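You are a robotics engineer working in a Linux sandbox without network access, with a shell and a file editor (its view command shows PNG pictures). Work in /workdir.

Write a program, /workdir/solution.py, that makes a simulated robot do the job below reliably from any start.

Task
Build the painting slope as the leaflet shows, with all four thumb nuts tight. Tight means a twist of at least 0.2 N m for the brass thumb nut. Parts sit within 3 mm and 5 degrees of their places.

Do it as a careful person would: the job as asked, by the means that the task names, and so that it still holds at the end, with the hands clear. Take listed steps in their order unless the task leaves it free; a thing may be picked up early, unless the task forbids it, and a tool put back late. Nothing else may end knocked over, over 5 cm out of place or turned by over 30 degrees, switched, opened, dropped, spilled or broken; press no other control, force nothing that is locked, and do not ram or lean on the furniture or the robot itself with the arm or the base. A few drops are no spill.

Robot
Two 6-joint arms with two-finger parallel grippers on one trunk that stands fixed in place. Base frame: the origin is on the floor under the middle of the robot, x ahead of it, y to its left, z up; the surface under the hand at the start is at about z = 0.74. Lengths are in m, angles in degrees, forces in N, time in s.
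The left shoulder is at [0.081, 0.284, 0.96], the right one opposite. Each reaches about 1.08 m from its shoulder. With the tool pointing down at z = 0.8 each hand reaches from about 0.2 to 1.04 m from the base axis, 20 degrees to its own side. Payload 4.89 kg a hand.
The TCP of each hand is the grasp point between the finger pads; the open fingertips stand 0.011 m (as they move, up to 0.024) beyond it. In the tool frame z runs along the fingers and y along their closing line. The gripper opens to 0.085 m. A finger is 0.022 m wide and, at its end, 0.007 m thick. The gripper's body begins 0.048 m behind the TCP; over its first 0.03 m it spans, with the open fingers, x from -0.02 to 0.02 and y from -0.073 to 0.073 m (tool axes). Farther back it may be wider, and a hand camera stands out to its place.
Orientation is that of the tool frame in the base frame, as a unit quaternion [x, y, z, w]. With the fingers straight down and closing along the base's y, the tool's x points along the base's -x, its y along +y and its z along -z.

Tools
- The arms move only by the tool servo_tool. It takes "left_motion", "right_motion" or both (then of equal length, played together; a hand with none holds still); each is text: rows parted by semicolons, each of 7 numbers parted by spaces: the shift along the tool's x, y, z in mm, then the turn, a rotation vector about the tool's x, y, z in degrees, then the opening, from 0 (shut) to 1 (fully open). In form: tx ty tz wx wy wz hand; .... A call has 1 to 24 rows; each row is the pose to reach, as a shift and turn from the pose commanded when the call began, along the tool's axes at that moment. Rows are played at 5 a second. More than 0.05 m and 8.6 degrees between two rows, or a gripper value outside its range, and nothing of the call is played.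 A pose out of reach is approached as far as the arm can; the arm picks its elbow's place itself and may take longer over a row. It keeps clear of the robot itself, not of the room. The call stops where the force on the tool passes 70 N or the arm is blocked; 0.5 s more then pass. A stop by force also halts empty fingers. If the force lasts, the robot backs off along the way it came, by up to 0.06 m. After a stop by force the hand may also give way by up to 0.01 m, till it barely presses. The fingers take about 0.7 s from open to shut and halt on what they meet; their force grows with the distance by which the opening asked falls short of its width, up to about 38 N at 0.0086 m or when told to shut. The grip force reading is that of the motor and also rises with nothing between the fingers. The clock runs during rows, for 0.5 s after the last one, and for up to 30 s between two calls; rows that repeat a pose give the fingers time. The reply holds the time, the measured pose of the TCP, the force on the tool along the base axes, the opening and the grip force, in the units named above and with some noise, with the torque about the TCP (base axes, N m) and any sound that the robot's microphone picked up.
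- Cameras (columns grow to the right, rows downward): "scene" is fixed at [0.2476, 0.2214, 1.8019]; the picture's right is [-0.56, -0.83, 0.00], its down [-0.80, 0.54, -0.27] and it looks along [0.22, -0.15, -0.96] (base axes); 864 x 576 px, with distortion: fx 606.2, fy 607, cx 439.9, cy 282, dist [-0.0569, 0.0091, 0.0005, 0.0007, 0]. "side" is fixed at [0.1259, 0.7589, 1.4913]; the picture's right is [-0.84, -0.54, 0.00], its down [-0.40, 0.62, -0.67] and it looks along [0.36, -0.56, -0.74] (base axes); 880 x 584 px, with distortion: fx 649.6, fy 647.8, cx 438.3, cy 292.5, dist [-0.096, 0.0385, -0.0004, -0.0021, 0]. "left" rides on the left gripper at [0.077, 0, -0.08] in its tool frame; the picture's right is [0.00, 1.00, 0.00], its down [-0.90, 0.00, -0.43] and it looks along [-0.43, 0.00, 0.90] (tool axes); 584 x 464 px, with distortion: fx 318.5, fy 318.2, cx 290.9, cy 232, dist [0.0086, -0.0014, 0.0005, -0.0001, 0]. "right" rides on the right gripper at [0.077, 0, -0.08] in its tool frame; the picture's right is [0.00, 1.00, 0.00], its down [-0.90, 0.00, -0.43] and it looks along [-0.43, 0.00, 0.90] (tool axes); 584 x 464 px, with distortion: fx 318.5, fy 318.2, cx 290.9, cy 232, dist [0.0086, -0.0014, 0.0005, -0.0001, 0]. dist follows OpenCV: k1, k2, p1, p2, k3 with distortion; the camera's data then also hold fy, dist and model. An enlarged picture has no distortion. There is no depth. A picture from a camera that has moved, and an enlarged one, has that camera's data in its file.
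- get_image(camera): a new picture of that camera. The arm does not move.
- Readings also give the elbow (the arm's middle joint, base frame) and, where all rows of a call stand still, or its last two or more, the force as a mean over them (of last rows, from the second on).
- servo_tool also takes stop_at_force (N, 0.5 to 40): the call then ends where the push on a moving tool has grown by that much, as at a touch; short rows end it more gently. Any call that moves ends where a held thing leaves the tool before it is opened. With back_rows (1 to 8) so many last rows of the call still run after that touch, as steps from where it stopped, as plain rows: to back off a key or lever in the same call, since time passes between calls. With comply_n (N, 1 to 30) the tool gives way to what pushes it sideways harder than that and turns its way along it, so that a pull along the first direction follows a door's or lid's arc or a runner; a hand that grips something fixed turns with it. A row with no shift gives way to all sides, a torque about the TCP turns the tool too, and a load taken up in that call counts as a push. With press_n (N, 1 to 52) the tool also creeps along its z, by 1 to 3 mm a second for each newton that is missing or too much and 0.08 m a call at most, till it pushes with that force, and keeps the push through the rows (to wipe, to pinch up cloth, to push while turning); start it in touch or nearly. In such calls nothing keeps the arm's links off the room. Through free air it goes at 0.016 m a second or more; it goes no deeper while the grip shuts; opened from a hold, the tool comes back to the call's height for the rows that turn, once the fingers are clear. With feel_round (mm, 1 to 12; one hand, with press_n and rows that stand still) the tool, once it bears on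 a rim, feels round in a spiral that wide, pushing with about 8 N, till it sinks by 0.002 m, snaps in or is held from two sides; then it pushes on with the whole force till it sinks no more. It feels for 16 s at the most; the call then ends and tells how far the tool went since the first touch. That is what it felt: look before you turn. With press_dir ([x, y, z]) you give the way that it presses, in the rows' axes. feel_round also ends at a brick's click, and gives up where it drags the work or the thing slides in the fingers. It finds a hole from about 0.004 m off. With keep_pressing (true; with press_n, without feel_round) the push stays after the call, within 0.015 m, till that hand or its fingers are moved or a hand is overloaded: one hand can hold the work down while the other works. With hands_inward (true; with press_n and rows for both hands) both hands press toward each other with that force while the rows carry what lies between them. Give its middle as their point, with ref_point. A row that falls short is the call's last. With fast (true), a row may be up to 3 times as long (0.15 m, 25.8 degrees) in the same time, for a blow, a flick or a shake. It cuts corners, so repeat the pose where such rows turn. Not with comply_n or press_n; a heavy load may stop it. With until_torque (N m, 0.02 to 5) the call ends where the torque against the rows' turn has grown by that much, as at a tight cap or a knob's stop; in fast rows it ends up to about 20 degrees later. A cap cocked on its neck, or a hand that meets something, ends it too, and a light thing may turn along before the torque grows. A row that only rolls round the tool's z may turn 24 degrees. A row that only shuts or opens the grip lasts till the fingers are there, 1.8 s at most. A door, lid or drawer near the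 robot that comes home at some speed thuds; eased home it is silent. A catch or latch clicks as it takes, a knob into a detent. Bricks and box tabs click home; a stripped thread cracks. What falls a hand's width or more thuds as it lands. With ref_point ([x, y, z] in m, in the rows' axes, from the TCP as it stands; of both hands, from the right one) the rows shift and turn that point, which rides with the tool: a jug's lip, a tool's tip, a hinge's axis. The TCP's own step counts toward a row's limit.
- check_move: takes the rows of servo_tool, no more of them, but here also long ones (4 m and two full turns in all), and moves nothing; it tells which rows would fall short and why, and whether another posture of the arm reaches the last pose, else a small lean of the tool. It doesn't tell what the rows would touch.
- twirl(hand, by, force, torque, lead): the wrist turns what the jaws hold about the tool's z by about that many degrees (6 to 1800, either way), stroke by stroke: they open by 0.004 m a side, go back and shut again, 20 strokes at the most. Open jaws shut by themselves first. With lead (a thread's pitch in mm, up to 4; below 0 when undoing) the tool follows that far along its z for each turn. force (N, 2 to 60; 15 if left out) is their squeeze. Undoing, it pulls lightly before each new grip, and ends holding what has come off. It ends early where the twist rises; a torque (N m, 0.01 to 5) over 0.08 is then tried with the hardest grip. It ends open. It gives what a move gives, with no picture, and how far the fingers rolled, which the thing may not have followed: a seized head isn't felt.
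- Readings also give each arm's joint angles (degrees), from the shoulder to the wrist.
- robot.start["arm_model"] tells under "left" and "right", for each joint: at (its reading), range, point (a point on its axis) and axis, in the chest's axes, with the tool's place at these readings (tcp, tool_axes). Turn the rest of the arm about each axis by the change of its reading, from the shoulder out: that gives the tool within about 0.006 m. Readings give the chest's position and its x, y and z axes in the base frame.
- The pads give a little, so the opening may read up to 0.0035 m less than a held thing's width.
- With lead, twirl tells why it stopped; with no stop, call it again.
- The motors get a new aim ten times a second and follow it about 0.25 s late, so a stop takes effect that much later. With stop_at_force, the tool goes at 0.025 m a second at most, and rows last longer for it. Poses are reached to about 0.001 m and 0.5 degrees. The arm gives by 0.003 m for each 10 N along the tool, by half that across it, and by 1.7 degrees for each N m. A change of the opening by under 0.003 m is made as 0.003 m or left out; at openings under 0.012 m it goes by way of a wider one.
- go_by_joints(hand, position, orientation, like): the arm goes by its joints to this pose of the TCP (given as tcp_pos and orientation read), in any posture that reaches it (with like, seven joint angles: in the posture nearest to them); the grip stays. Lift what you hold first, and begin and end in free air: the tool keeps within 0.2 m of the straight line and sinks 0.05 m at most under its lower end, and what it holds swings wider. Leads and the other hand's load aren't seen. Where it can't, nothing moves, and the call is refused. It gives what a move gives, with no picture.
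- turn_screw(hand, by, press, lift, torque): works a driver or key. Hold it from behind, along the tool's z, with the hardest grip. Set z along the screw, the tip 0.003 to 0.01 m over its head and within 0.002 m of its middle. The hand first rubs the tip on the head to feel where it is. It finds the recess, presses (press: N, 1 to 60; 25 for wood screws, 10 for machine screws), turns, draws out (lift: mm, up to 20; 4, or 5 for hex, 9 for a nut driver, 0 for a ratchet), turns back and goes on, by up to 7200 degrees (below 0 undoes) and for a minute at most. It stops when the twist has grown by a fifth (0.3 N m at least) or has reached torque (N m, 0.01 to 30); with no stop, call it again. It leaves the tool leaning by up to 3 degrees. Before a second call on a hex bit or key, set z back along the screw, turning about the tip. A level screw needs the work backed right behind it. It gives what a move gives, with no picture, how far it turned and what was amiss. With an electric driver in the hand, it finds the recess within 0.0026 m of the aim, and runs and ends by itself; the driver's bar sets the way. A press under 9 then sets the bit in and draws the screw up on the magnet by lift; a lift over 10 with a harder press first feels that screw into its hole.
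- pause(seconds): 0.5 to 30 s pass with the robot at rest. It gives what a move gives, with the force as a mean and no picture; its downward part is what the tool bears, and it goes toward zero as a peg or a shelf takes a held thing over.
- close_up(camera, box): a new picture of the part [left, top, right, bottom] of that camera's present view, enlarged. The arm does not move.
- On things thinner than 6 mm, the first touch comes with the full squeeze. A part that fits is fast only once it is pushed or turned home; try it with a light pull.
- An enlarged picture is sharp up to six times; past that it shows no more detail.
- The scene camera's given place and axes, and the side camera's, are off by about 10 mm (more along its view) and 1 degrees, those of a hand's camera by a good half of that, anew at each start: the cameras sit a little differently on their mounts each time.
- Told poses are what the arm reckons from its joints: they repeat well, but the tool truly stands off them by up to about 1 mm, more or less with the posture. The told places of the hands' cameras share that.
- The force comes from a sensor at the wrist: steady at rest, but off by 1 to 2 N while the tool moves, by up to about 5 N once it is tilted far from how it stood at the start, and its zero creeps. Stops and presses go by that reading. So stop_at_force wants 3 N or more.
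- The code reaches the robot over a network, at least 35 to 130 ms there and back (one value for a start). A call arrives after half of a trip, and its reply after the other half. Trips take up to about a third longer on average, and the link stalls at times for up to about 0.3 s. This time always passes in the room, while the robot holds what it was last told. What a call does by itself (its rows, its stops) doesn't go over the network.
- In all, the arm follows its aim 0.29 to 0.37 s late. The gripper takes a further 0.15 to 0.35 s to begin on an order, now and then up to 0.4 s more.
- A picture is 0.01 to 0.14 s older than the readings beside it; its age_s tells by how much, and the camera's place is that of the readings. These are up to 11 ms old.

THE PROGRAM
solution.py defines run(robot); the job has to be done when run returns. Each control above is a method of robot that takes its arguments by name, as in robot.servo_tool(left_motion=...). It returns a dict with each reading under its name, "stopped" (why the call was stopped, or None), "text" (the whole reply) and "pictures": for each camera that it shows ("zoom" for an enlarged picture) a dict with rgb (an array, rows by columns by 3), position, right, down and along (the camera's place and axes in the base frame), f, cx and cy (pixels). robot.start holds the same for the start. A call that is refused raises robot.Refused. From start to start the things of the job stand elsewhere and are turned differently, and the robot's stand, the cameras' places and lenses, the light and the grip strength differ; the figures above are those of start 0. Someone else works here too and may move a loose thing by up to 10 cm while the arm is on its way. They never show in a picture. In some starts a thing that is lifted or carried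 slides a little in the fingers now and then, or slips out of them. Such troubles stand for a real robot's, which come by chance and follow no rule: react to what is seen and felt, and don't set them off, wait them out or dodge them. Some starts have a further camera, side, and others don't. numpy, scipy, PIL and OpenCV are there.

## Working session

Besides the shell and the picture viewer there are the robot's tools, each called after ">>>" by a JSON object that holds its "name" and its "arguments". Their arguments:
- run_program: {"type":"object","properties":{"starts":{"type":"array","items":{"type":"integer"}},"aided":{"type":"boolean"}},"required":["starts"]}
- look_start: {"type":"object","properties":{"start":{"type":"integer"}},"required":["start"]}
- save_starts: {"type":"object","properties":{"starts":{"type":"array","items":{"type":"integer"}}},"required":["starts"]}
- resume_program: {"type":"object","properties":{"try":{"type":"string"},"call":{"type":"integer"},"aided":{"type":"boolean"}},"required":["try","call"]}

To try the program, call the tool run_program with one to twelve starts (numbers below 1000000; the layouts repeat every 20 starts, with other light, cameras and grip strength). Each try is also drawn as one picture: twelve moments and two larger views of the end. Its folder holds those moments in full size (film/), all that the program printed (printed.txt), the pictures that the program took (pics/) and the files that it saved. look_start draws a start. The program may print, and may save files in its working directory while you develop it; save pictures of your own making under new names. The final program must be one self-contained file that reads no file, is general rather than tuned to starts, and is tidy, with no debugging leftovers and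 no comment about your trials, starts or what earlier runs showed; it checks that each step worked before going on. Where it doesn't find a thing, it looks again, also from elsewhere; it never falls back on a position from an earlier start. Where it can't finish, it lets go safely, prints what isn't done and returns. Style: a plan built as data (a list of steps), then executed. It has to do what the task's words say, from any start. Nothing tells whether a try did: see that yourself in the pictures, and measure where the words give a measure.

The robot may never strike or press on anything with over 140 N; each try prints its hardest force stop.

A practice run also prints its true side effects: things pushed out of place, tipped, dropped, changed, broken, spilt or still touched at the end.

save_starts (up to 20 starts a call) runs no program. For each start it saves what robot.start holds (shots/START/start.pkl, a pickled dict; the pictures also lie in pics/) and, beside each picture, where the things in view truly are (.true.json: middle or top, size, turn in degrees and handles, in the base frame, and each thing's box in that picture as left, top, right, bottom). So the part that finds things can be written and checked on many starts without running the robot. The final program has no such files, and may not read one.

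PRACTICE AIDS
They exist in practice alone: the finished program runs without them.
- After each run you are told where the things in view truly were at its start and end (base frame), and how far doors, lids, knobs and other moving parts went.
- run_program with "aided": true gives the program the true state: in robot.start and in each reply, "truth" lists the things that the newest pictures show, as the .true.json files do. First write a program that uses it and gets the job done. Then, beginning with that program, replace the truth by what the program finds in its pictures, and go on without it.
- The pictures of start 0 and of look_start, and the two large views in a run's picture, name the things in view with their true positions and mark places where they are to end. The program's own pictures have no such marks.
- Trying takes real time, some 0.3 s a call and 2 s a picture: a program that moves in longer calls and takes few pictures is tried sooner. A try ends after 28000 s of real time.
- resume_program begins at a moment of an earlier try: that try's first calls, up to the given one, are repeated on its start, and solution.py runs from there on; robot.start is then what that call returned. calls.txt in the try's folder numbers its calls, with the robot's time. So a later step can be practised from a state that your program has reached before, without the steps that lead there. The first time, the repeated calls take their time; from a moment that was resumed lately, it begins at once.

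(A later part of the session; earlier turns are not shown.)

```bash
cd /workdir; cat src/f_build.py
```

```text
from e_plan import *  # build: drop


# ---------------------------------------------------------------- building

@dataclass
class Grasp:
    cost: float
    hand: Hand
    hold: Hold
    opening: float = 0.0


HIGH = 110                       # above the mat, a height at which nothing can be in the way
SAFE_X = 470                     # what falls beyond this stays on the table
ROUND_VIEWS = (                  # of the work: the point looked at, distance, yaw and lean
    ((0, 0), 290, -80, -15), ((0, 0), 270, -80, 15), ((-40, -110), 300, 0, 10), ((0, 0), 270, 0, 15),
    ((-30, 0), 290, 0, -10), ((-40, 110), 300, 0, 10), ((0, 0), 270, 80, 15), ((0, 0), 290, 80, -15))
SLIDES = sorted(itertools.product(range(0, 30, 5), (0, 8, -8, 18, -18, 30, -30, 45, -45)),   # down and round
                key=lambda slide: slide[0] + abs(slide[1]))
NUDGES = ((0, 0), (1.2, 0), (-1.2, 0), (0, 1), (0, -1), (2.4, 0), (-2.4, 0))     # along and across a part


class Builder:
    def __init__(self, robot):
        self.robot = robot
        self.hands = [Hand(robot, side) for side in ("right", "left")]
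        self.working = self.hands[0]
        self.scene = Scene()
        self.surveys = 0
        self.calibrated = False
        self.tried = []           # tool poses at which parts have been taken, so as to vary them

    # ------------------------------------------------------------ getting about

    def movers(self, hand, tool):
        load = [Thing(hand.load.shape, tool @ hand.load.pose)] if hand.load else []
        return [gripper(tool, hand.gap if hand.load else hand.opening * FULL_GAP), *load]

    def passable(self, hand, tool, more=()):
        movers = self.movers(hand, tool)
        return (hand.reaches(tool, -15) and self.scene.height(movers) > (45 if hand.load else HIGH)
                and self.scene.clear(movers, 15, more=more))

    def nears_edge(self, hand, tools):
        """Whether on this way the load swings out toward the table's front edge, over which it could fall."""
        fronts = [apply(tool @ hand.load.pose, hand.load.shape.corners)[:, 0].min() for tool in tools]
        return (fronts < np.minimum(np.maximum.accumulate(fronts), min(fronts[-1], SAFE_X)) - 10).any()

    def route(self, hand, target, more):
        """Up, across and down, no higher than it takes; a load rather goes higher than by the table's edge."""
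        options = itertools.product(np.arange(min(hand.aim[2, 3], target[2, 3]), 1250, 15), {False, bool(hand.load)})
        for height, wary in sorted(options, key=lambda option: option[0] - 120 * option[1]):
            start, end = (shift(z=max(height - tool[2, 3], 0)) @ tool for tool in (hand.aim, target))
            middle = (start[:3, 3] + end[:3, 3]) / 2
            for turning_place in (None, start[:3, 3], end[:3, 3], (500, *middle[1:]), (500, 0, middle[2])):
                route = [start, end]
                if turning_place is not None:
                    route[1:1] = [pose(tool[:3, :3], turning_place) for tool in (start, end)]
                tools = [tool for a, b in zip(route, route[1:]) for tool in (a, *between(a, b, 25, 10))]
                if not (wary and self.nears_edge(hand, tools)) and all(self.passable(hand, t, more) for t in tools):
                    return route
        raise Setback(f"the {hand.side} arm has no free way")

    def travel(self, hand, target, more=()):
        """Goes to the target; with a load, or low over the table, the hand stops at a touch."""
        route = self.route(hand, target, more)
        if hand.load:
            hand.feel(*route, target)
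        elif self.scene.height(self.movers(hand, target)) < HIGH or more:
            hand.fly(*route)
            hand.feel(target)
        else:
            hand.fly(*route, target)

    def park(self, hand):
        home = tool_at((350, 700 * hand.sign, 1050))
        if apart(hand.aim, home)[0] > 20:
            self.travel(hand, home)

    def use(self, hand):
        self.working = hand
        self.park(self.other(hand))

    def other(self, hand):
        return next(other for other in self.hands if other is not hand)

    # ------------------------------------------------------------ looking

    def look_over(self, hand):
        """Pictures of the hand's half of the table, each time from somewhat other places."""
        self.use(hand)
        hand.opening = 1.0
        aside, views = (50, 10, 90)[self.surveys % 3], []
        for x, y in ((480, 330), (690, 330), (660, 60), (480, 60)):
            self.travel(hand, tool_at((x, y * hand.sign + aside, 1100), 0, 15))
            views.append(hand.look())
        return views

    def look_round(self, hand):
        """Pictures of the work from all sides."""
        self.use(hand)
        views = []
        for (x, y), away, yaw, lean in ROUND_VIEWS:
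            tools = (tool_viewing(self.scene.work.pose[:3, 3] + (x - nearer, y + nearer * hand.sign / 2, 0),
                                  away + higher, yaw, lean) for nearer in (0, 40, 80) for higher in (0, 40))
            tool = next((tool for tool in tools if hand.reaches(tool) and self.passable(hand, tool)), None)
            if tool is not None:
                self.travel(hand, tool)
                views.append(hand.look())
        return views

    def survey(self):
        """Finds out anew where everything is; the first time also how the cameras sit on the hands."""
        self.surveys += 1
        hands = self.hands[::1 if self.surveys % 2 else -1]
        overviews = {hand: self.look_over(hand) for hand in hands}
        views = sum(overviews.values(), [])
        if not self.scene.find_fixtures(Survey(views, self.surveys)):
            raise Setback("the base is not in sight")
        round_views = self.look_round(hands[1])
        if not self.calibrated:
            self.calibrate(overviews[hands[1]] + round_views)
            round_views = self.look_round(hands[0])
            self.calibrate(overviews[hands[0]] + round_views)
            self.scene.find_fixtures(Survey(views, self.surveys))
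            self.calibrated = True
        work = self.scene.work
        work.pose = fit(work.shape, work.pose, round_views, (1.5, 1.5, 1.5, 0.5, 0.5, 0.5)).pose
        self.scene.take_stock(views + round_views, self.surveys)

    def calibrate(self, views):
        found = fit_mount(self.scene.work, views)
        note("calibrated", len(views), found.score, to_twist(views[0].camera.mount), to_twist(found.pose))  # build: drop
        if found.score < 0.9 - 0.05 * min(self.surveys, 5):       # a poor camera never does better
            raise Setback("the pictures of the base do not agree")
        self.scene.work.pose = found.pose

    def look_closely(self, hand, thing):
        """Two pictures of a thing, from its left and its right."""
        self.use(hand)
        hand.opening = 1.0
        along = 0 if thing.shape is NUT else (heading(thing.pose[:3, 0]) + 90) % 180 - 90
        above = np.r_[thing.middle[:2], thing.surface[:, 2].max() + 15 - 40 * (thing.shape is CHEEK)]
        above[2] = max(above[2], TABLE + 30)
        turns = sorted((0, 180), key=lambda turn: abs((along + turn - yaw_of(hand.aim) + 180) % 360 - 180)
                       + 2 * abs((along + turn + 180) % 360 - 180))
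        pairs = (-70, 70), (-120, 10), (-10, 120)
        for turn, back, sides in itertools.product((*turns, 90, -90), (30, 80, -20), pairs):
            tools = [tool_at(above, along + turn) @ shift(back, side, -130) for side in sides]
            if all(hand.reaches(tool) and self.passable(hand, tool) for tool in tools):
                views = []
                for tool in sorted(tools, key=lambda tool: apart(hand.aim, tool)[0]):
                    self.travel(hand, tool)
                    views.append(hand.look())
                return views
        thing.doubted += 1
        raise Setback(f"the {hand.side} camera cannot get near the {thing.shape.name}")

    def inspect(self, hand, thing):
        """Makes sure which part a loose thing is and how it lies; returns the pictures."""
        views = self.look_closely(hand, thing)
        wanted = [step.shape for step in self.scene.to_do()]
        shapes = [shape for shape in family_of(thing.shape) if shape in wanted]
        found, merit = recognise(thing, shapes, views, self.scene.things(thing), self.scene.mat, fine=True)
        note("inspected", hand.side, found.shape.name, merit, found.middle, found.middle - thing.middle, angle(found.pose[:3, 2], Z))  # build: drop
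        if merit < GOOD:
            thing.doubted += 1
            raise Setback(f"the {thing.shape.name} is not where it was seen")
        thing.shape, thing.pose = found.shape, found.pose
        return views

    # ------------------------------------------------------------ taking a part

    def effort(self, hand, tool):
        return (abs(yaw_of(tool)) + 0.3 * norm(tool[:2, 3] - hand.shoulder[:2]) + 2 * tilt(tool)
                + 100 * np.clip(hand.mishaps - 1, 0, 2))

    def best_seat(self, hand, step, held, spare=5):
        """The effort and the turn with which the hand can set in a part that it holds so; else None."""
        options = []
        for turn in symmetries(step.shape):
            tool = self.scene.seat(step) @ turn @ inv(held)
            swings = (-45, 0, 45) if step.shape is NUT else (0,)
            if tilt(tool) < 35 and all(hand.reaches(shift(z=rise) @ tool @ spin(Z, swing), spare)
                                       for rise in (0, 80) for swing in swings):
                options.append((self.effort(hand, tool @ spin(Z, swings[-1])), turn))
        return min(options, key=lambda option: option[0], default=None)

    def best_grasp(self, thing, step, only=None):
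        """The easiest way to take the thing without touching anything else, or None."""
        grasps, endings = [], {}
        for hold in holds(thing.shape):
            tool = thing.pose @ hold.tool
            if tilt(tool) > 50 or thing.shape is NUT and abs(tool[2, 1]) > 0.35:
                continue
            for hand in [only] if only else self.hands:
                if hand.reaches(tool, 5) and hand.reaches(shift(z=60) @ tool, 5):
                    key = hand, hold.cost, hold.tool[0, 0] > 0 and thing.shape is CHEEK
                    if hold.final and thing.shape is step.shape and key not in endings:
                        endings[key] = self.best_seat(hand, step, inv(hold.tool))
                    ending = endings.get(key) if hold.final else None
                    repeats = sum(alike(tool, earlier, 8) for earlier in self.tried)
                    grasps.append(Grasp(hold.cost + self.effort(hand, tool) + 250 * repeats
                                        + (ending[0] if ending else DETOUR_COST), hand, hold))
        best = None
        for grasp in sorted(grasps, key=lambda grasp: grasp.cost):
            if best and best.cost < grasp.cost:
                break
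            tool, width = thing.pose @ grasp.hold.tool, grasp.hold.width
            for spare, margin, penalty in ((12, 3, 0), (6, 1, 150)):
                movers = [gripper(tool, width),
                          *(gripper(tool @ shift(z=-back), width + spare) for back in (0, 15, 35))]
                if self.scene.height(movers) > margin / 4 and self.scene.clear(movers, margin, thing):
                    cost = grasp.cost + penalty + 300 * self.scene.cluttered(movers[1], margin)
                    if not best or cost < best.cost:
                        best = Grasp(cost, grasp.hand, grasp.hold, width + spare)
        return best

    def choose(self, step):
        """The loose thing to take next and a grasp, if there is one: first what is in the way or on top."""
        scene, options = self.scene, []
        for thing in scene.loose:
            in_the_way = scene.in_the_way(thing, step)
            may_do = thing.shape is step.shape or thing.shape in family_of(step.shape) and not thing.doubted
            if (in_the_way or may_do) and not (thing.shape is NUT and scene.seat_of(thing)):
                grasp = self.best_grasp(thing, step)
                options.append(((not in_the_way, thing.shape is not step.shape, thing.doubted, not grasp,
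                                 scene.buried(thing), not scene.aloft(thing), grasp and grasp.cost), thing, grasp))
        if not options:
            raise Setback(f"no {step.shape.name} is in sight")
        return min(options, key=lambda option: option[0])[1:]

    def fingertips_on(self, thing, move):
        """A hand and its tool pose with the shut fingertips on the thing, free to make the move; else None."""
        along = heading(thing.pose[:3, 0])
        for place, turn in itertools.product((0, 45, -45, 80, -80), range(0, 360, 90)):
            section = thing.surface[abs(thing.shape.surface[:, 0] - place) < 13]
            if len(section):
                start = tool_at((*section.mean(axis=0)[:2], section[:, 2].max() + fingertip(0)), along + turn)
                tools = [start, *between(start, shift(*move) @ start, 15, 9)]
                hands = [hand for hand in self.hands if all(hand.reaches(tool, 5) for tool in tools)]
                if hands and abs(yaw_of(start)) <= 90 and self.scene.clear([gripper(t, 0) for t in tools], 1, thing):
                    return min(hands, key=lambda hand: self.effort(hand, start)), start

    def drag_free(self, thing, step):
        """Drags a part that is hemmed in under the fingertips, till the fingers have room round it."""
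        scene = self.scene
        least = np.minimum(scene.rooms([thing], thing), 2) - 1
        for length, turn in itertools.product((25, 45, 75, 110), (90, -90, 0, 180, 45, -45, 135, -135)):
            move = length * spin(Z, heading(thing.pose[:3, 0]) + turn)[:3, 0]
            moved = [Thing(thing.shape, shift(*part) @ thing.pose) for part in np.linspace(0, move, 2 + length // 8)]
            touch = (scene.rooms(moved, thing) > least).all() and self.fingertips_on(thing, move)
            if touch and not scene.cluttered(moved[-1], 5):
                (hand, start), thing.pose = touch, moved[-1].pose
                found_room, thing.pose = self.best_grasp(thing, step), moved[0].pose
                if found_room:
                    self.use(hand)
                    hand.opening = 0.0
                    self.travel(hand, shift(z=6) @ start)
                    hand.go(shift(z=-8) @ start, stop_at_force=3)
                    hand.go(shift(*move) @ hand.aim, step=5, press_n=4)
                    hand.fly(shift(z=60) @ hand.aim)
                    thing.pose = shift(*move - 1.5 * unit(move)) @ thing.pose
                    return
        thing.doubted += 1
        raise Setback(f"the fingers have no room round the {thing.shape.name}")

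    def take(self, grasp, thing, views, more=()):
        """Closes the fingers on the thing after a last look from just above it."""
        hand, hold = grasp.hand, grasp.hold
        hand.opening = grasp.opening / FULL_GAP
< truncated lines 273-409 >
...nge(0, 360, 20), (840, 880, 920)) if ending else ():
                upright = inv(frame(X, -(hold.tool[:3, 2] + given[:3, 2]) * (0, 1, 1)))
                part = shift(*self.scene.mat.pose[:2, 3] - (50, 0), height) @ spin(Z, turn) @ upright
                tools = {giver: part @ given, taker: part @ hold.tool}
                facing = all(tool[1, 2] * hand.sign < -0.4 for hand, tool in tools.items())
                if (facing and all(hand.reaches(tool @ shift(z=-back), 10) for hand, tool in tools.items()
                                   for back in (0, 80))
                        and self.passable(giver, tools[giver]) and self.scene.clear([gripper(tools[taker], 40)], 15)):
                    options.append((hold.cost + ending[0] + sum(abs(yaw_of(tool)) for tool in tools.values())
                                    + height + 10 * max(75 - room, 0), tools[giver], hold))
        if not options:
            return False
        _, tool, hold = min(options, key=lambda option: option[0])
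        self.travel(giver, tool)
        self.check_load(giver)
        fingers, part = self.movers(giver, giver.pose)
        self.take(Grasp(0, taker, hold, hold.width + 14), part, [], [fingers, part])
        giver.grip(giver.gap + 16)
        giver.load = None
        giver.fly(giver.aim @ shift(z=-80))
        self.park(giver)
        self.check_load(taker)
        return True

    def free_places(self, hand, rest, top):
        """Costs, load poses and tool poses for laying the load on a flat thing, as nearly upright as it can be."""
        shape, scene = hand.load.shape, self.scene
        held = max((hand.load.pose @ turn for turn in symmetries(shape)), key=lambda held: -held[2, 2])
        if shape is NUT:
            held = held @ spin(Z, heading(inv(held)[:3, 2]) + 90)
        back = -inv(held)[:3, 2]
        roll = np.degrees(np.arctan2(back[1], back[2]))
        standing = np.concatenate([scene.clutter, *(thing.surface for thing in scene.things())])
        standing = cKDTree(standing[standing[:, 2] > top + 4, :2])
        grid = apply(rest.pose, corners(range(-160, 161, 10), range(-370, 371, 10), (0,))) * (1, 1, 0)
        for swing, turn in itertools.product((50, 35), range(0, 360, 30)):
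            lying = spin(Z, heading(rest.pose[:3, 0]) + turn) @ spin(X, np.sign(roll) * max(abs(roll) - swing, 0))
            part, fingers = Thing(shape, lying), gripper(lying @ inv(held), hand.gap + 8)
            underside = part.surface[:, 2].min()
            low = min(underside, fingers.surface[:, 2].min())
            borne = apply(inv(rest.pose), grid[:, None] + 0.6 * apply(lying, shape.corners) + 0.4 * part.middle)
            spots = grid[(abs(borne[..., :2]) < rest.shape.corners.max(axis=0)[:2] - 12).all(axis=(1, 2))]
            outline = np.r_[part.surface[::5], fingers.surface[fingers.surface[:, 2] < low + 15]]
            rooms = standing.query((spots[:, None] + outline)[..., :2], distance_upper_bound=25)[0].min(axis=1)
            cost = abs(yaw_of(fingers.pose)) + 40 * (underside - low) - 2 * swing + 150 * (rest.shape is BASE)
            for spot, room in zip(spots[rooms > 4], rooms[rooms > 4].clip(0, 25)):
                yield (cost + norm(spot[:2] - (500, 50)) / 2 - 12 * room,
                       shift(*spot[:2], top - underside) @ lying, shift(*spot[:2], top + 1.5 - low) @ fingers.pose)

    def lay_down(self, hand, rise=25):
        """Lowers the load from that height on a free place of the mat; a cheek or the tie bar also on the base."""
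        shape, scene = hand.load.shape, self.scene
        options = list(self.free_places(hand, scene.mat, TABLE + 9))
        if shape in (CHEEK, TIE) and shape is scene.to_do()[0].shape:
            options += self.free_places(hand, Thing(BASE, scene.work.pose), scene.work.pose[2, 3])
        for _, part, tool in sorted(options, key=lambda option: option[0]):
            movers = Thing(shape, shift(z=6) @ part), gripper(shift(z=4) @ tool, hand.gap + 12)
            if hand.reaches(tool, 10) and hand.reaches(shift(z=rise) @ tool) and scene.clear(movers, 4):
                self.travel(hand, shift(z=rise) @ tool)
                if hand.go(tool, stop_at_force=4):
                    hand.fly(shift(z=1.5) @ hand.aim)
                self.release(hand)
                scene.loose.append(Thing(shape, part))
                note("laid", scene.loose[-1].middle, tilt(tool))  # build: drop
                return
        raise Setback(f"there is no free place for the {shape.name}")

    # ------------------------------------------------------------ setting in

    def line_up(self, hand, seat, height, spread):
        """Measures load and work in one picture; returns the twist from above the seat to the load."""
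        view, work = self.check_load(hand), self.scene.work
        carried = Thing(hand.load.shape, hand.pose @ hand.load.pose)
        found = fit(work.shape, work.pose, [view], spread, [carried, *self.scene.things(work)])
        note("work", found.score, found.marks, to_twist(inv(work.pose) @ found.pose))  # build: drop
        if found.score < 0.45:
            raise Setback("the base is no longer where it was seen")
        work.pose = found.pose
        off = to_twist(inv(work.pose @ seat @ shift(z=height)) @ carried.pose)
        note("off", off)  # build: drop
        return off

    def lower(self, hand, step, path):
        """Lowers the load, feeling a cheek or nut in if it bears on a rim; returns whether it went in."""
        def misfit_now():
            if hand.gap < 4:
                raise Setback(f"the {step.shape.name} has slipped out")
            note("down", self.scene.misfit(step, hand.pose @ hand.load.pose), hand.force)  # build: drop
            return self.scene.misfit(step, hand.pose @ hand.load.pose)

        hand.go(*path, step=5, stop_at_force=7 if step.shape is NUT else 8)
        if step.shape in (CHEEK, NUT) and step.guided < misfit_now()[2] < step.entry + 4:
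            down = inv(hand.aim)[:3, :3] @ -self.scene.seat(step)[:3, 2]
            hand.play([hand.aim] * 2, press_n=9, feel_round=3, press_dir=down.round(4).tolist())
        if step.shape is not NUT:
            self.measure_load(hand, hand.look())       # if only one end went in, it has swung in the fingers
        off = misfit_now()
        return off[2] < step.guided and higher_end(off) < step.guided + 1.2 and abs(off[4]) < 3

    def set_in(self, hand, step):
        """Lines the load up over its seat and lowers it, a little aside each time that it does not go in."""
        def tool(height, nudge=(0, 0)):
            target = self.scene.work.pose @ seat @ shift(*nudge, height) @ inv(hand.load.pose)
            if tilt(target) > 40:
                raise Setback(f"the {step.shape.name} has swung round in the fingers")
            return target

        seat, hover = step.seat @ self.best_seat(hand, step, hand.load.pose)[1], step.entry + 5
        self.travel(hand, tool(hover + 20))
        self.line_up(hand, seat, hover + 20, (3, 3, 1.5, 0.3, 0.3, 0.7))
        for nudge in NUDGES:
            for again in range(3):
                hand.feel(*[tool(hover + 4) @ spin(X + Y + Z, 1)] * bool(again), tool(hover))
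                off = self.line_up(hand, seat, hover, (1, 1, 0.5, 0.1, 0.1, 0.3))
                if norm(off[:2]) < 0.8 and (step.shape is NUT or abs(off[5]) < 0.25) and norm(off[3:5]) < 2:
                    break
            if self.lower(hand, step, [tool(hover - 2, nudge), tool(step.lowest, nudge)]):
                return
            hand.fly(*self.way_off(hand, step))
        raise Setback(f"the {step.shape.name} does not go in")

    def tighten(self, hand, step):
        """Turns the nut down its stud till the twist has risen; returns whether it did."""
        held = inv(next(final_holds(NUT)).tool)
        for torque in NUT_TORQUES:
            off = self.scene.misfit(step, hand.pose @ held)
            if not hand.load or norm(off[:2]) > 3 or off[3] > 4:
                ending = self.best_seat(hand, step, held, -10)
                if not ending:
                    raise Setback(f"the {hand.side} hand does not reach the nut")
                tool = self.scene.seat(step) @ ending[1] @ shift(z=2.5) @ inv(held)
                hand.grip(38)
                hand.load = None
                if apart(hand.aim, tool)[0] > 20:
                    self.travel(hand, tool @ shift(z=-30))
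                    hand.feel(tool)
                else:
                    hand.fly(tool)
            reason = hand.twirl(torque)
            note("twirl", reason, to_twist(inv(self.scene.seat(step)) @ hand.pose @ DOWN), hand.gap)  # build: drop
            tight = "rose to the torque" in reason or any(
                float(twist) >= min(NUT_TORQUES) for twist in re.findall(r"about ([\d.]+) N m", reason))
            if tight:
                break
        self.release(hand)
        return tight

    def measure_seated(self, hand, step):
        """The part at the step's seat as it truly stands, now among the loose ones; None if it is not there."""
        scene, work = self.scene, self.scene.work
        expected = Thing(step.shape, scene.seat(step))
        views = self.look_closely(hand, expected)
        others = [thing for thing in scene.loose if not scene.at_seat(step, thing)]
        work.pose = fit(work.shape, work.pose, views, (2, 2, 1, 0.3, 0.3, 0.7), [expected, *others]).pose
        found = scene.fit_seated(step, views)
        note("seated", found.score, found.marks, scene.misfit(step, found.pose))  # build: drop
        part = Thing(step.shape, found.pose)
        scene.loose = others + [part] * bool(found.score > 0.55)
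        return part if part in scene.loose else None

    def press_home(self, hand, step, part):
        """Pushes a part that hangs on its pegs, studs or slots down with the shut fingertips."""
        lean = self.scene.misfit(step, part.pose)[4]
        place = NOTCH_X if step.shape is CHEEK else -50 * np.sign(lean) * (abs(lean) > 0.5)
        top = cheek_height(place) + 8 if step.shape is CHEEK else step.shape.corners[:, 2].max()
        spot = self.scene.seat(step) @ shift(place, 0, top + fingertip(0) - 1)
        tool = min((spot @ spin(Z, flip) @ DOWN for flip in (0, 180)), key=lambda tool: abs(yaw_of(tool)))
        hand.opening = 0.0
        self.travel(hand, tool @ shift(z=-step.entry - 15))
        hand.go(tool, step=5, stop_at_force=12)
        hand.fly(hand.aim @ shift(z=-30))

    def finish(self, hand, step):
        """Makes the part at the step's seat fast and checks it there."""
        if step.shape is NUT:
            if not self.tighten(hand, step):
                raise Setback("the nut does not get tight")
        elif hand.load:
            self.release(hand)
        part = self.measure_seated(hand, step)
        if part and step.shape is not NUT and self.scene.at_seat(step, part) and not self.scene.is_home(step, part):
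            self.press_home(hand, step, part)
            part = self.measure_seated(hand, step)
        if not part:
            raise Setback("the part is not seen in its place")
        if self.scene.is_home(step, part):
            self.scene.loose.remove(part)
            self.scene.set_done([*self.scene.done, step])

    def do(self, step):
        """Does a step; a part that is at its seat already is only taken off again if it will not go home."""
        if any(self.scene.at_seat(step, thing) for thing in self.scene.loose):
            held = inv(next(final_holds(step.shape)).tool)
            hand = min(self.hands, key=lambda hand: (self.best_seat(hand, step, held) or [np.inf])[0])
            self.use(hand)
            self.finish(hand, step)
        if step not in self.scene.done and not any(
                step.shape is NUT and self.scene.at_seat(step, thing) for thing in self.scene.loose):
            hand = self.fetch(step)
            self.set_in(hand, step)
            self.finish(hand, step)
        if step not in self.scene.done:
            raise Setback("the part is not right in its place")
        for hand in self.hands:
            hand.mishaps = 0

    # ------------------------------------------------------------ setbacks

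    def free_hands(self):
        """Lays down what a hand still holds and lifts both hands clear."""
        for hand in self.hands:
            hand.rest()
            if hand.gap < 4 or self.other(hand).load:
                hand.load = None
        for hand in sorted(self.hands, key=lambda hand: bool(hand.load)):
            if hand.load:
                hand.go(shift(z=30) @ hand.aim, stop_at_force=6)
                self.use(hand)
                rise = 25 if self.measure_load(hand, hand.look()) else 150     # it may hang far down
                if hand.gap > 4:
                    hand.feel(shift(z=rise - 20) @ hand.aim)
                    self.lay_down(hand, rise)
            if hand.load or hand.pose[2, 3] < 950:
                self.release(hand, 60)
            hand.unwind()

    def leave(self):
        """Lets go of everything, on whatever is below if need be, and takes both hands away."""
        with contextlib.suppress(Setback, self.robot.Refused):
            self.free_hands()
        for hand in self.hands:
            with contextlib.suppress(Setback, self.robot.Refused):
                if hand.load:
                    hand.go(shift(z=TABLE - hand.aim[2, 3]) @ hand.aim, stop_at_force=4)
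                    self.release(hand, 80)
                self.park(hand)


MOST_SETBACKS = 14               # in a row
MOST_TURNS = 120                 # of steps and surveys in all


def build(builder):
    """Does the steps in their order; it surveys the table first, after each setback, and at the end."""
    setbacks, surveyed = 0, False
    surveyed = builder.calibrated and not builder.lost  # build: drop
    for _ in range(MOST_TURNS):
        steps = builder.scene.to_do()
        if surveyed and not steps or setbacks > MOST_SETBACKS:
            break
        checkpoint(builder, steps, not surveyed)  # build: drop
        try:
            if surveyed:
                builder.do(steps[0])
                print(f"{steps[0].name}: in place")
                setbacks, surveyed = 0, len(steps) > 1
            else:
                builder.free_hands()
                builder.survey()
                if not builder.scene.complete:       # a part that has been overlooked may lie in the way
                    builder.survey()
                surveyed = True
        except (Setback, builder.robot.Refused) as setback:
            print(f"{steps[0].name if steps else 'last check'}: {setback}")
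            builder.working.mishaps += 1
            setbacks, surveyed = setbacks + 1, False


def run(robot):
    builder = Builder(robot)
    build(builder)
    builder.leave()
    undone = [step.name for step in builder.scene.to_do()]
    print("Not done: " + ", ".join(undone) if undone else "The painting slope is built.")
def checkpoint(*a): pass  # build: drop
```

```bash
cd /workdir; grep -v "loose\|stays" runs/040_start425/out.txt | cut -c1-200 | head -70; ls runs/040_start425 runs/040_start425/film
```

```text
== 0 cheek 1 call 0 lost real 0 cpu 1
calibrated 12 0.93 [ 2.18  2.42 -0.27 -0.31  0.05 -1.11] [664.33 106.39 768.09   0.11   0.05   0.02]
calibrated 12 0.91 [ 0.55  1.57  2.76  0.03  0.16 -0.5 ] [665.82 105.99 767.13   0.02   0.03   0.02]
== 0 cheek 1 call 54  real 155 cpu 33
inspected left cheek 0.8 [649.54 -68.53 793.37] [-1.21  0.27  0.18] 0.2
grasp left 434.28 True 26 [20.    0.   33.49  0.    0.    0.  ] -0.01 0.2
again 0.84 0.88 [-0.08  0.01  0.07  0.24 -0.02  0.03]
gap 14.0 14 [ 0.31 -0.31  0.26]
way out 0
held 0.82 0.84 [-0.12  0.22  0.29 -0.25  0.04  0.13] 14.0 208
DROP cheek 15/33 [655.74  39.75 815.09] call 68
cheek 1: dropped
== 0 cheek 1 call 71 lost real 200 cpu 34
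== 0 cheek 1 call 108  real 288 cpu 50
inspected left cheek 0.78 [655.82  39.99 812.16] [-1.74  0.39  1.34] 0.19
grasp left 417.22 True 26 [20.    0.   33.49  0.    0.    0.  ] 0.16 0.19
again 0.83 0.86 [ 0.11 -0.01 -0.06  0.07 -0.05  0.04]
gap 14.0 14 [-0.25 -0.01  0.56]
way out 0
held 0.82 0.88 [ -0.34   0.23 -15.61   0.08   0.22   0.17] 14.0 237
cheek 1: the cheek did not come up
== 0 cheek 1 call 124 lost real 317 cpu 51
== 0 cheek 1 call 162  real 420 cpu 73
inspected right cheek 0.73 [657.28  40.21 811.14] [ 1.37 -0.15 -0.4 ] 0.19
grasp right 585.83 True 26 [ 0.    0.   33.49  0.    0.    0.  ] 0.13 0.19
again 0.79 0.84 [ 0.21  0.02 -0.12  0.07 -0.12  0.02]
gap 14.0 14 [-0.85 -0.5  -0.02]
way out 0
held 0.79 0.89 [ 0.11  0.28  0.2  -0.16  0.04 -0.07] 14.0 196
held 0.79 0.89 [ 0.01 -0.    0.06  0.   -0.04  0.01] 14.0 196
work 1.0 1.0 [ 0.33 -0.54  0.07 -0.04 -0.    0.05]
off [-0.78  0.68  0.56  0.19  0.18 -0.25]
held 0.8 0.89 [ 0.03 -0.    0.01  0.   -0.03  0.02] 14.0 196
work 0.96 1.0 [ 0.15 -0.09  0.05 -0.   -0.   -0.01]
off [-0.46 -0.11  0.66  0.21  0.13 -0.23]
down [-0.15 -0.05  9.81 -0.31 -0.19  0.35] [-1.  -0.1  1.2]
held 0.83 0.89 [ 0.03 -0.05  0.04  0.11  0.   -0.01] 14.0 196
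down [ 0.59  0.33 -0.7  -0.22 -0.23  0.06] [-1.34 -1.59  5.02]
seated 0.81 0.78 [-0.19 -0.06  0.24 -0.34 -0.26 -0.09]
cheek 1: in place
== 1 cheek 2 call 188  real 483 cpu 76
inspected right cheek 0.78 [ 651.11 -124.13  793.24] [ 0.58 -0.24  0.48] 0.21
grasp right 433.31 True 26 [20.    0.   33.49  0.    0.    0.  ] -0.0 0.21
again 0.82 0.86 [-0.15 -0.02 -0.04 -0.21  0.07 -0.01]
gap 14.0 14 [-0.86 -0.24 -0.11]
way out 0
held 0.77 0.8 [-0.04  0.13  0.   -0.19  0.06  0.16] 14.0 204
DROP cheek 16/21 [662.94 -12.09 815.44] call 201
cheek 2: dropped
== 1 cheek 2 call 204 lost real 512 cpu 77
work found 0.78 [-1.19  0.36  0.66  0.04 -0.21  0.07]
== 1 cheek 2 call 242  real 591 cpu 95
inspected right cheek 0.68 [663.92 -57.93 764.79] [0.02 0.19 0.32] 76.35
grasp right 2142.82 False 61.32 [ 24.27  21.97  31.69 -70.     0.     0.  ] 0.16 6.35
again 0.77 0.82 [-0.08 -0.07  0.11 -0.4   0.01 -0.1 ]
gap 25.0 49.32 [-1.45 -6.21  7.76]
cheek 2: the fingers missed the cheek
== 1 cheek 2 call 252 lost real 613 cpu 97
work found 0.79 [-1.48 11.28  0.45  0.22  0.    1.02]
== 1 cheek 2 call 289  real 690 cpu 120
inspected left cheek 0.76 [664.12 -45.96 763.37] [0.04 0.15 0.74] 79.29
grasp left 2164.78 False 61.32 [ 24.27  21.97  31.69 -70.     0.     0.  ] 1.09 9.29
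again 0.83 0.87 [ 0.04 -0.02  0.07 -0.04 -0.02  0.07]
gap 25.4 49.32 [-0.85 -5.98  8.84]
cheek 2: the fingers missed the cheek
== 1 cheek 2 call 299 lost real 711 cpu 121
work found 0.74 [-0.05  9.71 -0.07  0.13  0.01  0.66]
== 1 cheek 2 call 336  real 770 cpu 136
inspected left cheek 0.69 [664.65 -37.22 760.27] [-1.82  0.49  1.53] 85.67
grasp left 2214.93 False 54.71 [ -2.    21.83  28.12 -70.     0.     0.  ] 1.85 15.67
runs/040_start425:
calls.log
calls.txt
ck0.pkl
ck108.pkl
ck124.pkl
ck162.pkl
ck188.pkl
ck204.pkl
ck242.pkl
ck252.pkl
ck289.pkl
ck299.pkl
ck336.pkl
ck348.pkl
ck387.pkl
ck397.pkl
ck436.pkl
ck453.pkl
ck492.pkl
ck503.pkl
ck54.pkl
ck541.pkl
ck71.pkl
film
film.png
log.pkl
out.txt
pics
printed.txt
solution.py

runs/040_start425/film:
00_0s.png
01_35s.png
02_76s.png
03_147s.png
04_212s.png
05_312s.png
06_393s.png
07_545s.png
08_763s.png
09_945s.png
10_1110s.png
11_1250s.png
```

```bash
cd /workdir; sed -n 270,412p src/f_build.py; sed -n 243,256p runs/040_start425/calls.txt | cut -c1-250; cat dev/pics_at.py
```

```text
        """Closes the fingers on the thing after a last look from just above it."""
        hand, hold = grasp.hand, grasp.hold
        hand.opening = grasp.opening / FULL_GAP
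        self.travel(hand, thing.pose @ hold.tool @ shift(z=-35 - 25 * bool(more)), more)
        view, blockers = hand.look(), [*self.scene.things(thing), *more]
        spread = (1, 1, 1, 4, 4, 1) if thing.shape is NUT else (1, 1, 1, 1, 0.5, 0.5) if views else (2, 2, 2, 2, 1, 1)
        found = fit(thing.shape, thing.pose, [*views, view], spread, blockers)
        last = fit(thing.shape, found.pose, [view], (0.5, 0.5, 0.5, 0.5, 0.3, 0.3), blockers)
        note("again", found.score, last.score, to_twist(inv(thing.pose) @ found.pose))  # build: drop
        if last.score < 0.45:
            raise Setback(f"the {thing.shape.name} is no longer where it was seen")
        deeper = hand.misses % 4             # fingers that come too high ride up over a flat part
        thing.pose, target = found.pose, found.pose @ hold.tool @ shift(z=deeper)
        self.tried.append(target)
        hand.feel(target @ shift(z=-22))
        if hand.go(target, stop_at_force=5):
            if apart(hand.pose, target)[0] > 3 + deeper:
                raise Setback(f"the fingers met something beside the {thing.shape.name}")
            hand.fly(hand.aim @ shift(z=-1.5))
        hand.grip(0)
        held = squared(thing.shape, inv(hand.pose) @ thing.pose, hand.gap)
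        note("gap", hand.gap, hold.width, hand.force)  # build: drop
        hand.misses = hand.misses + 1 if hand.gap < 4 else 0
        if held is None:
            raise Setback(f"the fingers missed the {thing.shape.name}")
        hand.load = Thing(thing.shape, held)

    def pick_up(self, grasp, thing, views):
        """Takes the thing and lifts it a little; puts it back if it sticks or slides in the fingers."""
        hand = grasp.hand
        self.take(grasp, thing, views)
        self.scene.loose.remove(thing)
        gripped, held, step = hand.aim, hand.load.pose, self.scene.seat_of(thing)
        path = self.way_off(hand, step) if step else self.way_out(hand)
        if (hand.go(*path, stop_at_force=4.5) or not self.measure_load(hand, hand.look())
                or apart(held, hand.load.pose)[0] > 8):
            if hand.gap > 4:
                hand.go(gripped, stop_at_force=6)
            self.release(hand)
            raise Setback(f"the {thing.shape.name} did not come up")

    def way_out(self, hand):
        """Tool poses that lift the load a little; one that lies partly under something is drawn out first."""
        def rooms(move):
            return np.concatenate([self.scene.rooms([mover]) for mover in self.movers(hand, shift(*move) @ hand.aim)])

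        up, least = -hand.aim[:3, 2] if tilt(hand.aim) < 20 else Z, np.minimum(rooms(0 * Z), 0) - 1.5
        for slide in (0, 20, -20, 45, -45, 80, -80, 130, -130):
            out = slide * (hand.aim @ hand.load.pose)[:3, 0] + np.sign(abs(slide)) * up
            moves = [*np.linspace(0, out, 2 + abs(slide) // 8), *np.linspace(out, out + 25 * up, 6),
                     *np.linspace(out + 25 * up, out + 25 * up + 40 * Z, 9)]
            if hand.reaches(shift(*moves[-1]) @ hand.aim) and all((rooms(move) > least).all() for move in moves):
                note("way out", slide)  # build: drop
                return [shift(*out) @ hand.aim] * bool(slide) + [shift(*out + 25 * up) @ hand.aim]
        note("way out none")  # build: drop
        return [shift(*25 * up) @ hand.aim]

    def way_off(self, hand, step):
        """Tool poses that take the load off the step's seat: its lower end first, so that it does not jam."""
        part, up = hand.pose @ hand.load.pose, self.scene.seat(step)[:3, 2]
        along = part[:3, 0] * np.copysign(1, part[:3, 0] @ up)
        pivot = part[:3, 3] + SPAN * along
        level = shift(*pivot) @ spin(unit(np.cross(up, along)), 90 - angle(along, up)) @ shift(*-pivot) @ hand.aim
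        rise = step.entry + 5 - (pivot - self.scene.seat(step)[:3, 3]) @ up
        return [level, shift(*max(rise, 0) * up) @ level]

    def measure_load(self, hand, view):
        """Finds how the part sits in the fingers now; returns whether it could.

        It counts as having slid or swung only if that fits clearly better than the hold as it was.
        """
        def measured(slide, swing, doubt=1.0):
            guess = hand.pose @ shift(*slide * fall + 20 * Z) @ spin(Y, swing) @ shift(z=-20) @ load.pose
            found = fit(load.shape, guess, [view], doubt * np.array(spread), [self.scene.work])
            return found if found.count > 25 else Fit(guess)

        load, fall = hand.load, -hand.pose[2, :3] * (1, 0, 1)
        if hand.gap < 4:
            return False
        spread = (2, 2, 2, 4, 4, 0.5) if load.shape is NUT else (3, 1.5, 2, 1.5, 3, 1)
        best = measured(0, 0, 0.15)
        for slide in SLIDES:
            found = measured(*slide)
            best = found if found.score > best.score + 0.03 else best
            if best.score > 0.72:
                break
        note("held", best.score, best.marks, to_twist(inv(hand.pose @ load.pose) @ best.pose), hand.gap, best.count)  # build: drop
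        if best.score > 0.6:
            load.pose = inv(hand.pose) @ best.pose
        return best.score > 0.6

    def check_load(self, hand):
        """Measures the load, which has to be there; returns the picture."""
        view = hand.look()
        if not self.measure_load(hand, view):
            raise Setback(f"the {hand.load.shape.name} has slipped")
        return view

    def release(self, hand, back=30):
        hand.grip(hand.gap + 8)
        hand.load = None
        hand.go(hand.aim @ shift(z=-back), stop_at_force=6)

    def fetch(self, step):
        """Returns a hand that holds the step's part so that it can be set in."""
        for _ in range(8):
            thing, grasp = self.choose(step)
            hand = grasp.hand if grasp else self.hands[int(thing.middle[1] > 0)]
            views = self.inspect(hand, thing)
            if thing.shape is not step.shape and not self.scene.in_the_way(thing, step):
                thing.doubted += 1
                continue
            grasp = self.best_grasp(thing, step, only=hand)
            if not grasp:
                if not self.best_grasp(thing, step):
                    self.drag_free(thing, step)
                continue
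            note("grasp", grasp.hand.side, grasp.cost, grasp.hold.final, grasp.opening, to_twist(grasp.hold.tool @ DOWN), yaw_of(thing.pose @ grasp.hold.tool), tilt(thing.pose @ grasp.hold.tool))  # build: drop
            self.pick_up(grasp, thing, views)
            way_is_free = not any(self.scene.in_the_way(other, step) for other in self.scene.loose)
            if thing.shape is step.shape and way_is_free:
                if grasp.hold.final and self.best_seat(hand, step, hand.load.pose):
                    return hand
                if thing.shape in (CHEEK, TIE, LEDGE) and self.hand_over(hand, step):
                    hand = self.other(hand)
                    if self.best_seat(hand, step, hand.load.pose):
                        return hand
            self.lay_down(hand)
        raise Setback(f"no {step.shape.name} could be taken the right way")

    # ------------------------------------------------------------ changing the hold

    def hand_over(self, giver, step):
        """Passes a long part that was taken from its side to the other hand, which takes its top."""
        taker, given, options = self.other(giver), inv(giver.load.pose), []
        for hold in holds(step.shape):
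            room = abs(hold.tool[0, 3] - given[0, 3])
            ending = (hold.final and room > 47 and 55 < angle(hold.tool[:3, 2], given[:3, 2]) < 115
                      and self.best_seat(taker, step, inv(hold.tool)))
            for turn, height in itertools.product(range(0, 360, 20), (840, 880, 920)) if ending else ():
                upright = inv(frame(X, -(hold.tool[:3, 2] + given[:3, 2]) * (0, 1, 1)))
                part = shift(*self.scene.mat.pose[:2, 3] - (50, 0), height) @ spin(Z, turn) @ upright
                tools = {giver: part @ given, taker: part @ hold.tool}
243 542.1 s servo_tool
244 542.2 s get_image
245 544.6 s servo_tool
246 544.7 s get_image
247 548.5 s servo_tool
248 552.6 s servo_tool
249 552.7 s get_image
250 554.6 s servo_tool
251 556.6 s servo_tool
252 559.1 s servo_tool
253 560.2 s pause
254 561.2 s pause
255 564.6 s servo_tool
256 568.1 s servo_tool
# montage of the pictures of a self-contained run between two robot times
import glob,sys,os
r='/workdir/runs/'+sys.argv[1]; t0,t1=map(float,sys.argv[2:4])
fs=sorted((f for f in glob.glob(r+'/pics/*.png') if '/000_' not in f),key=lambda f:int(f.split('/')[-1].split('_')[0]))
gi=[c for c in (l.split() for l in open(r+'/calls.txt')) if c[3]=='get_image']
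sel=[(c[0],c[1],f) for c,f in zip(gi,fs) if t0<float(c[1])<t1]
print([(a,b,f.split('/')[-1]) for a,b,f in sel])
os.system('python /workdir/dev/mont.py /tmp/m.png 4 0.6 '+' '.join(f for _,_,f in sel[:16]))
```

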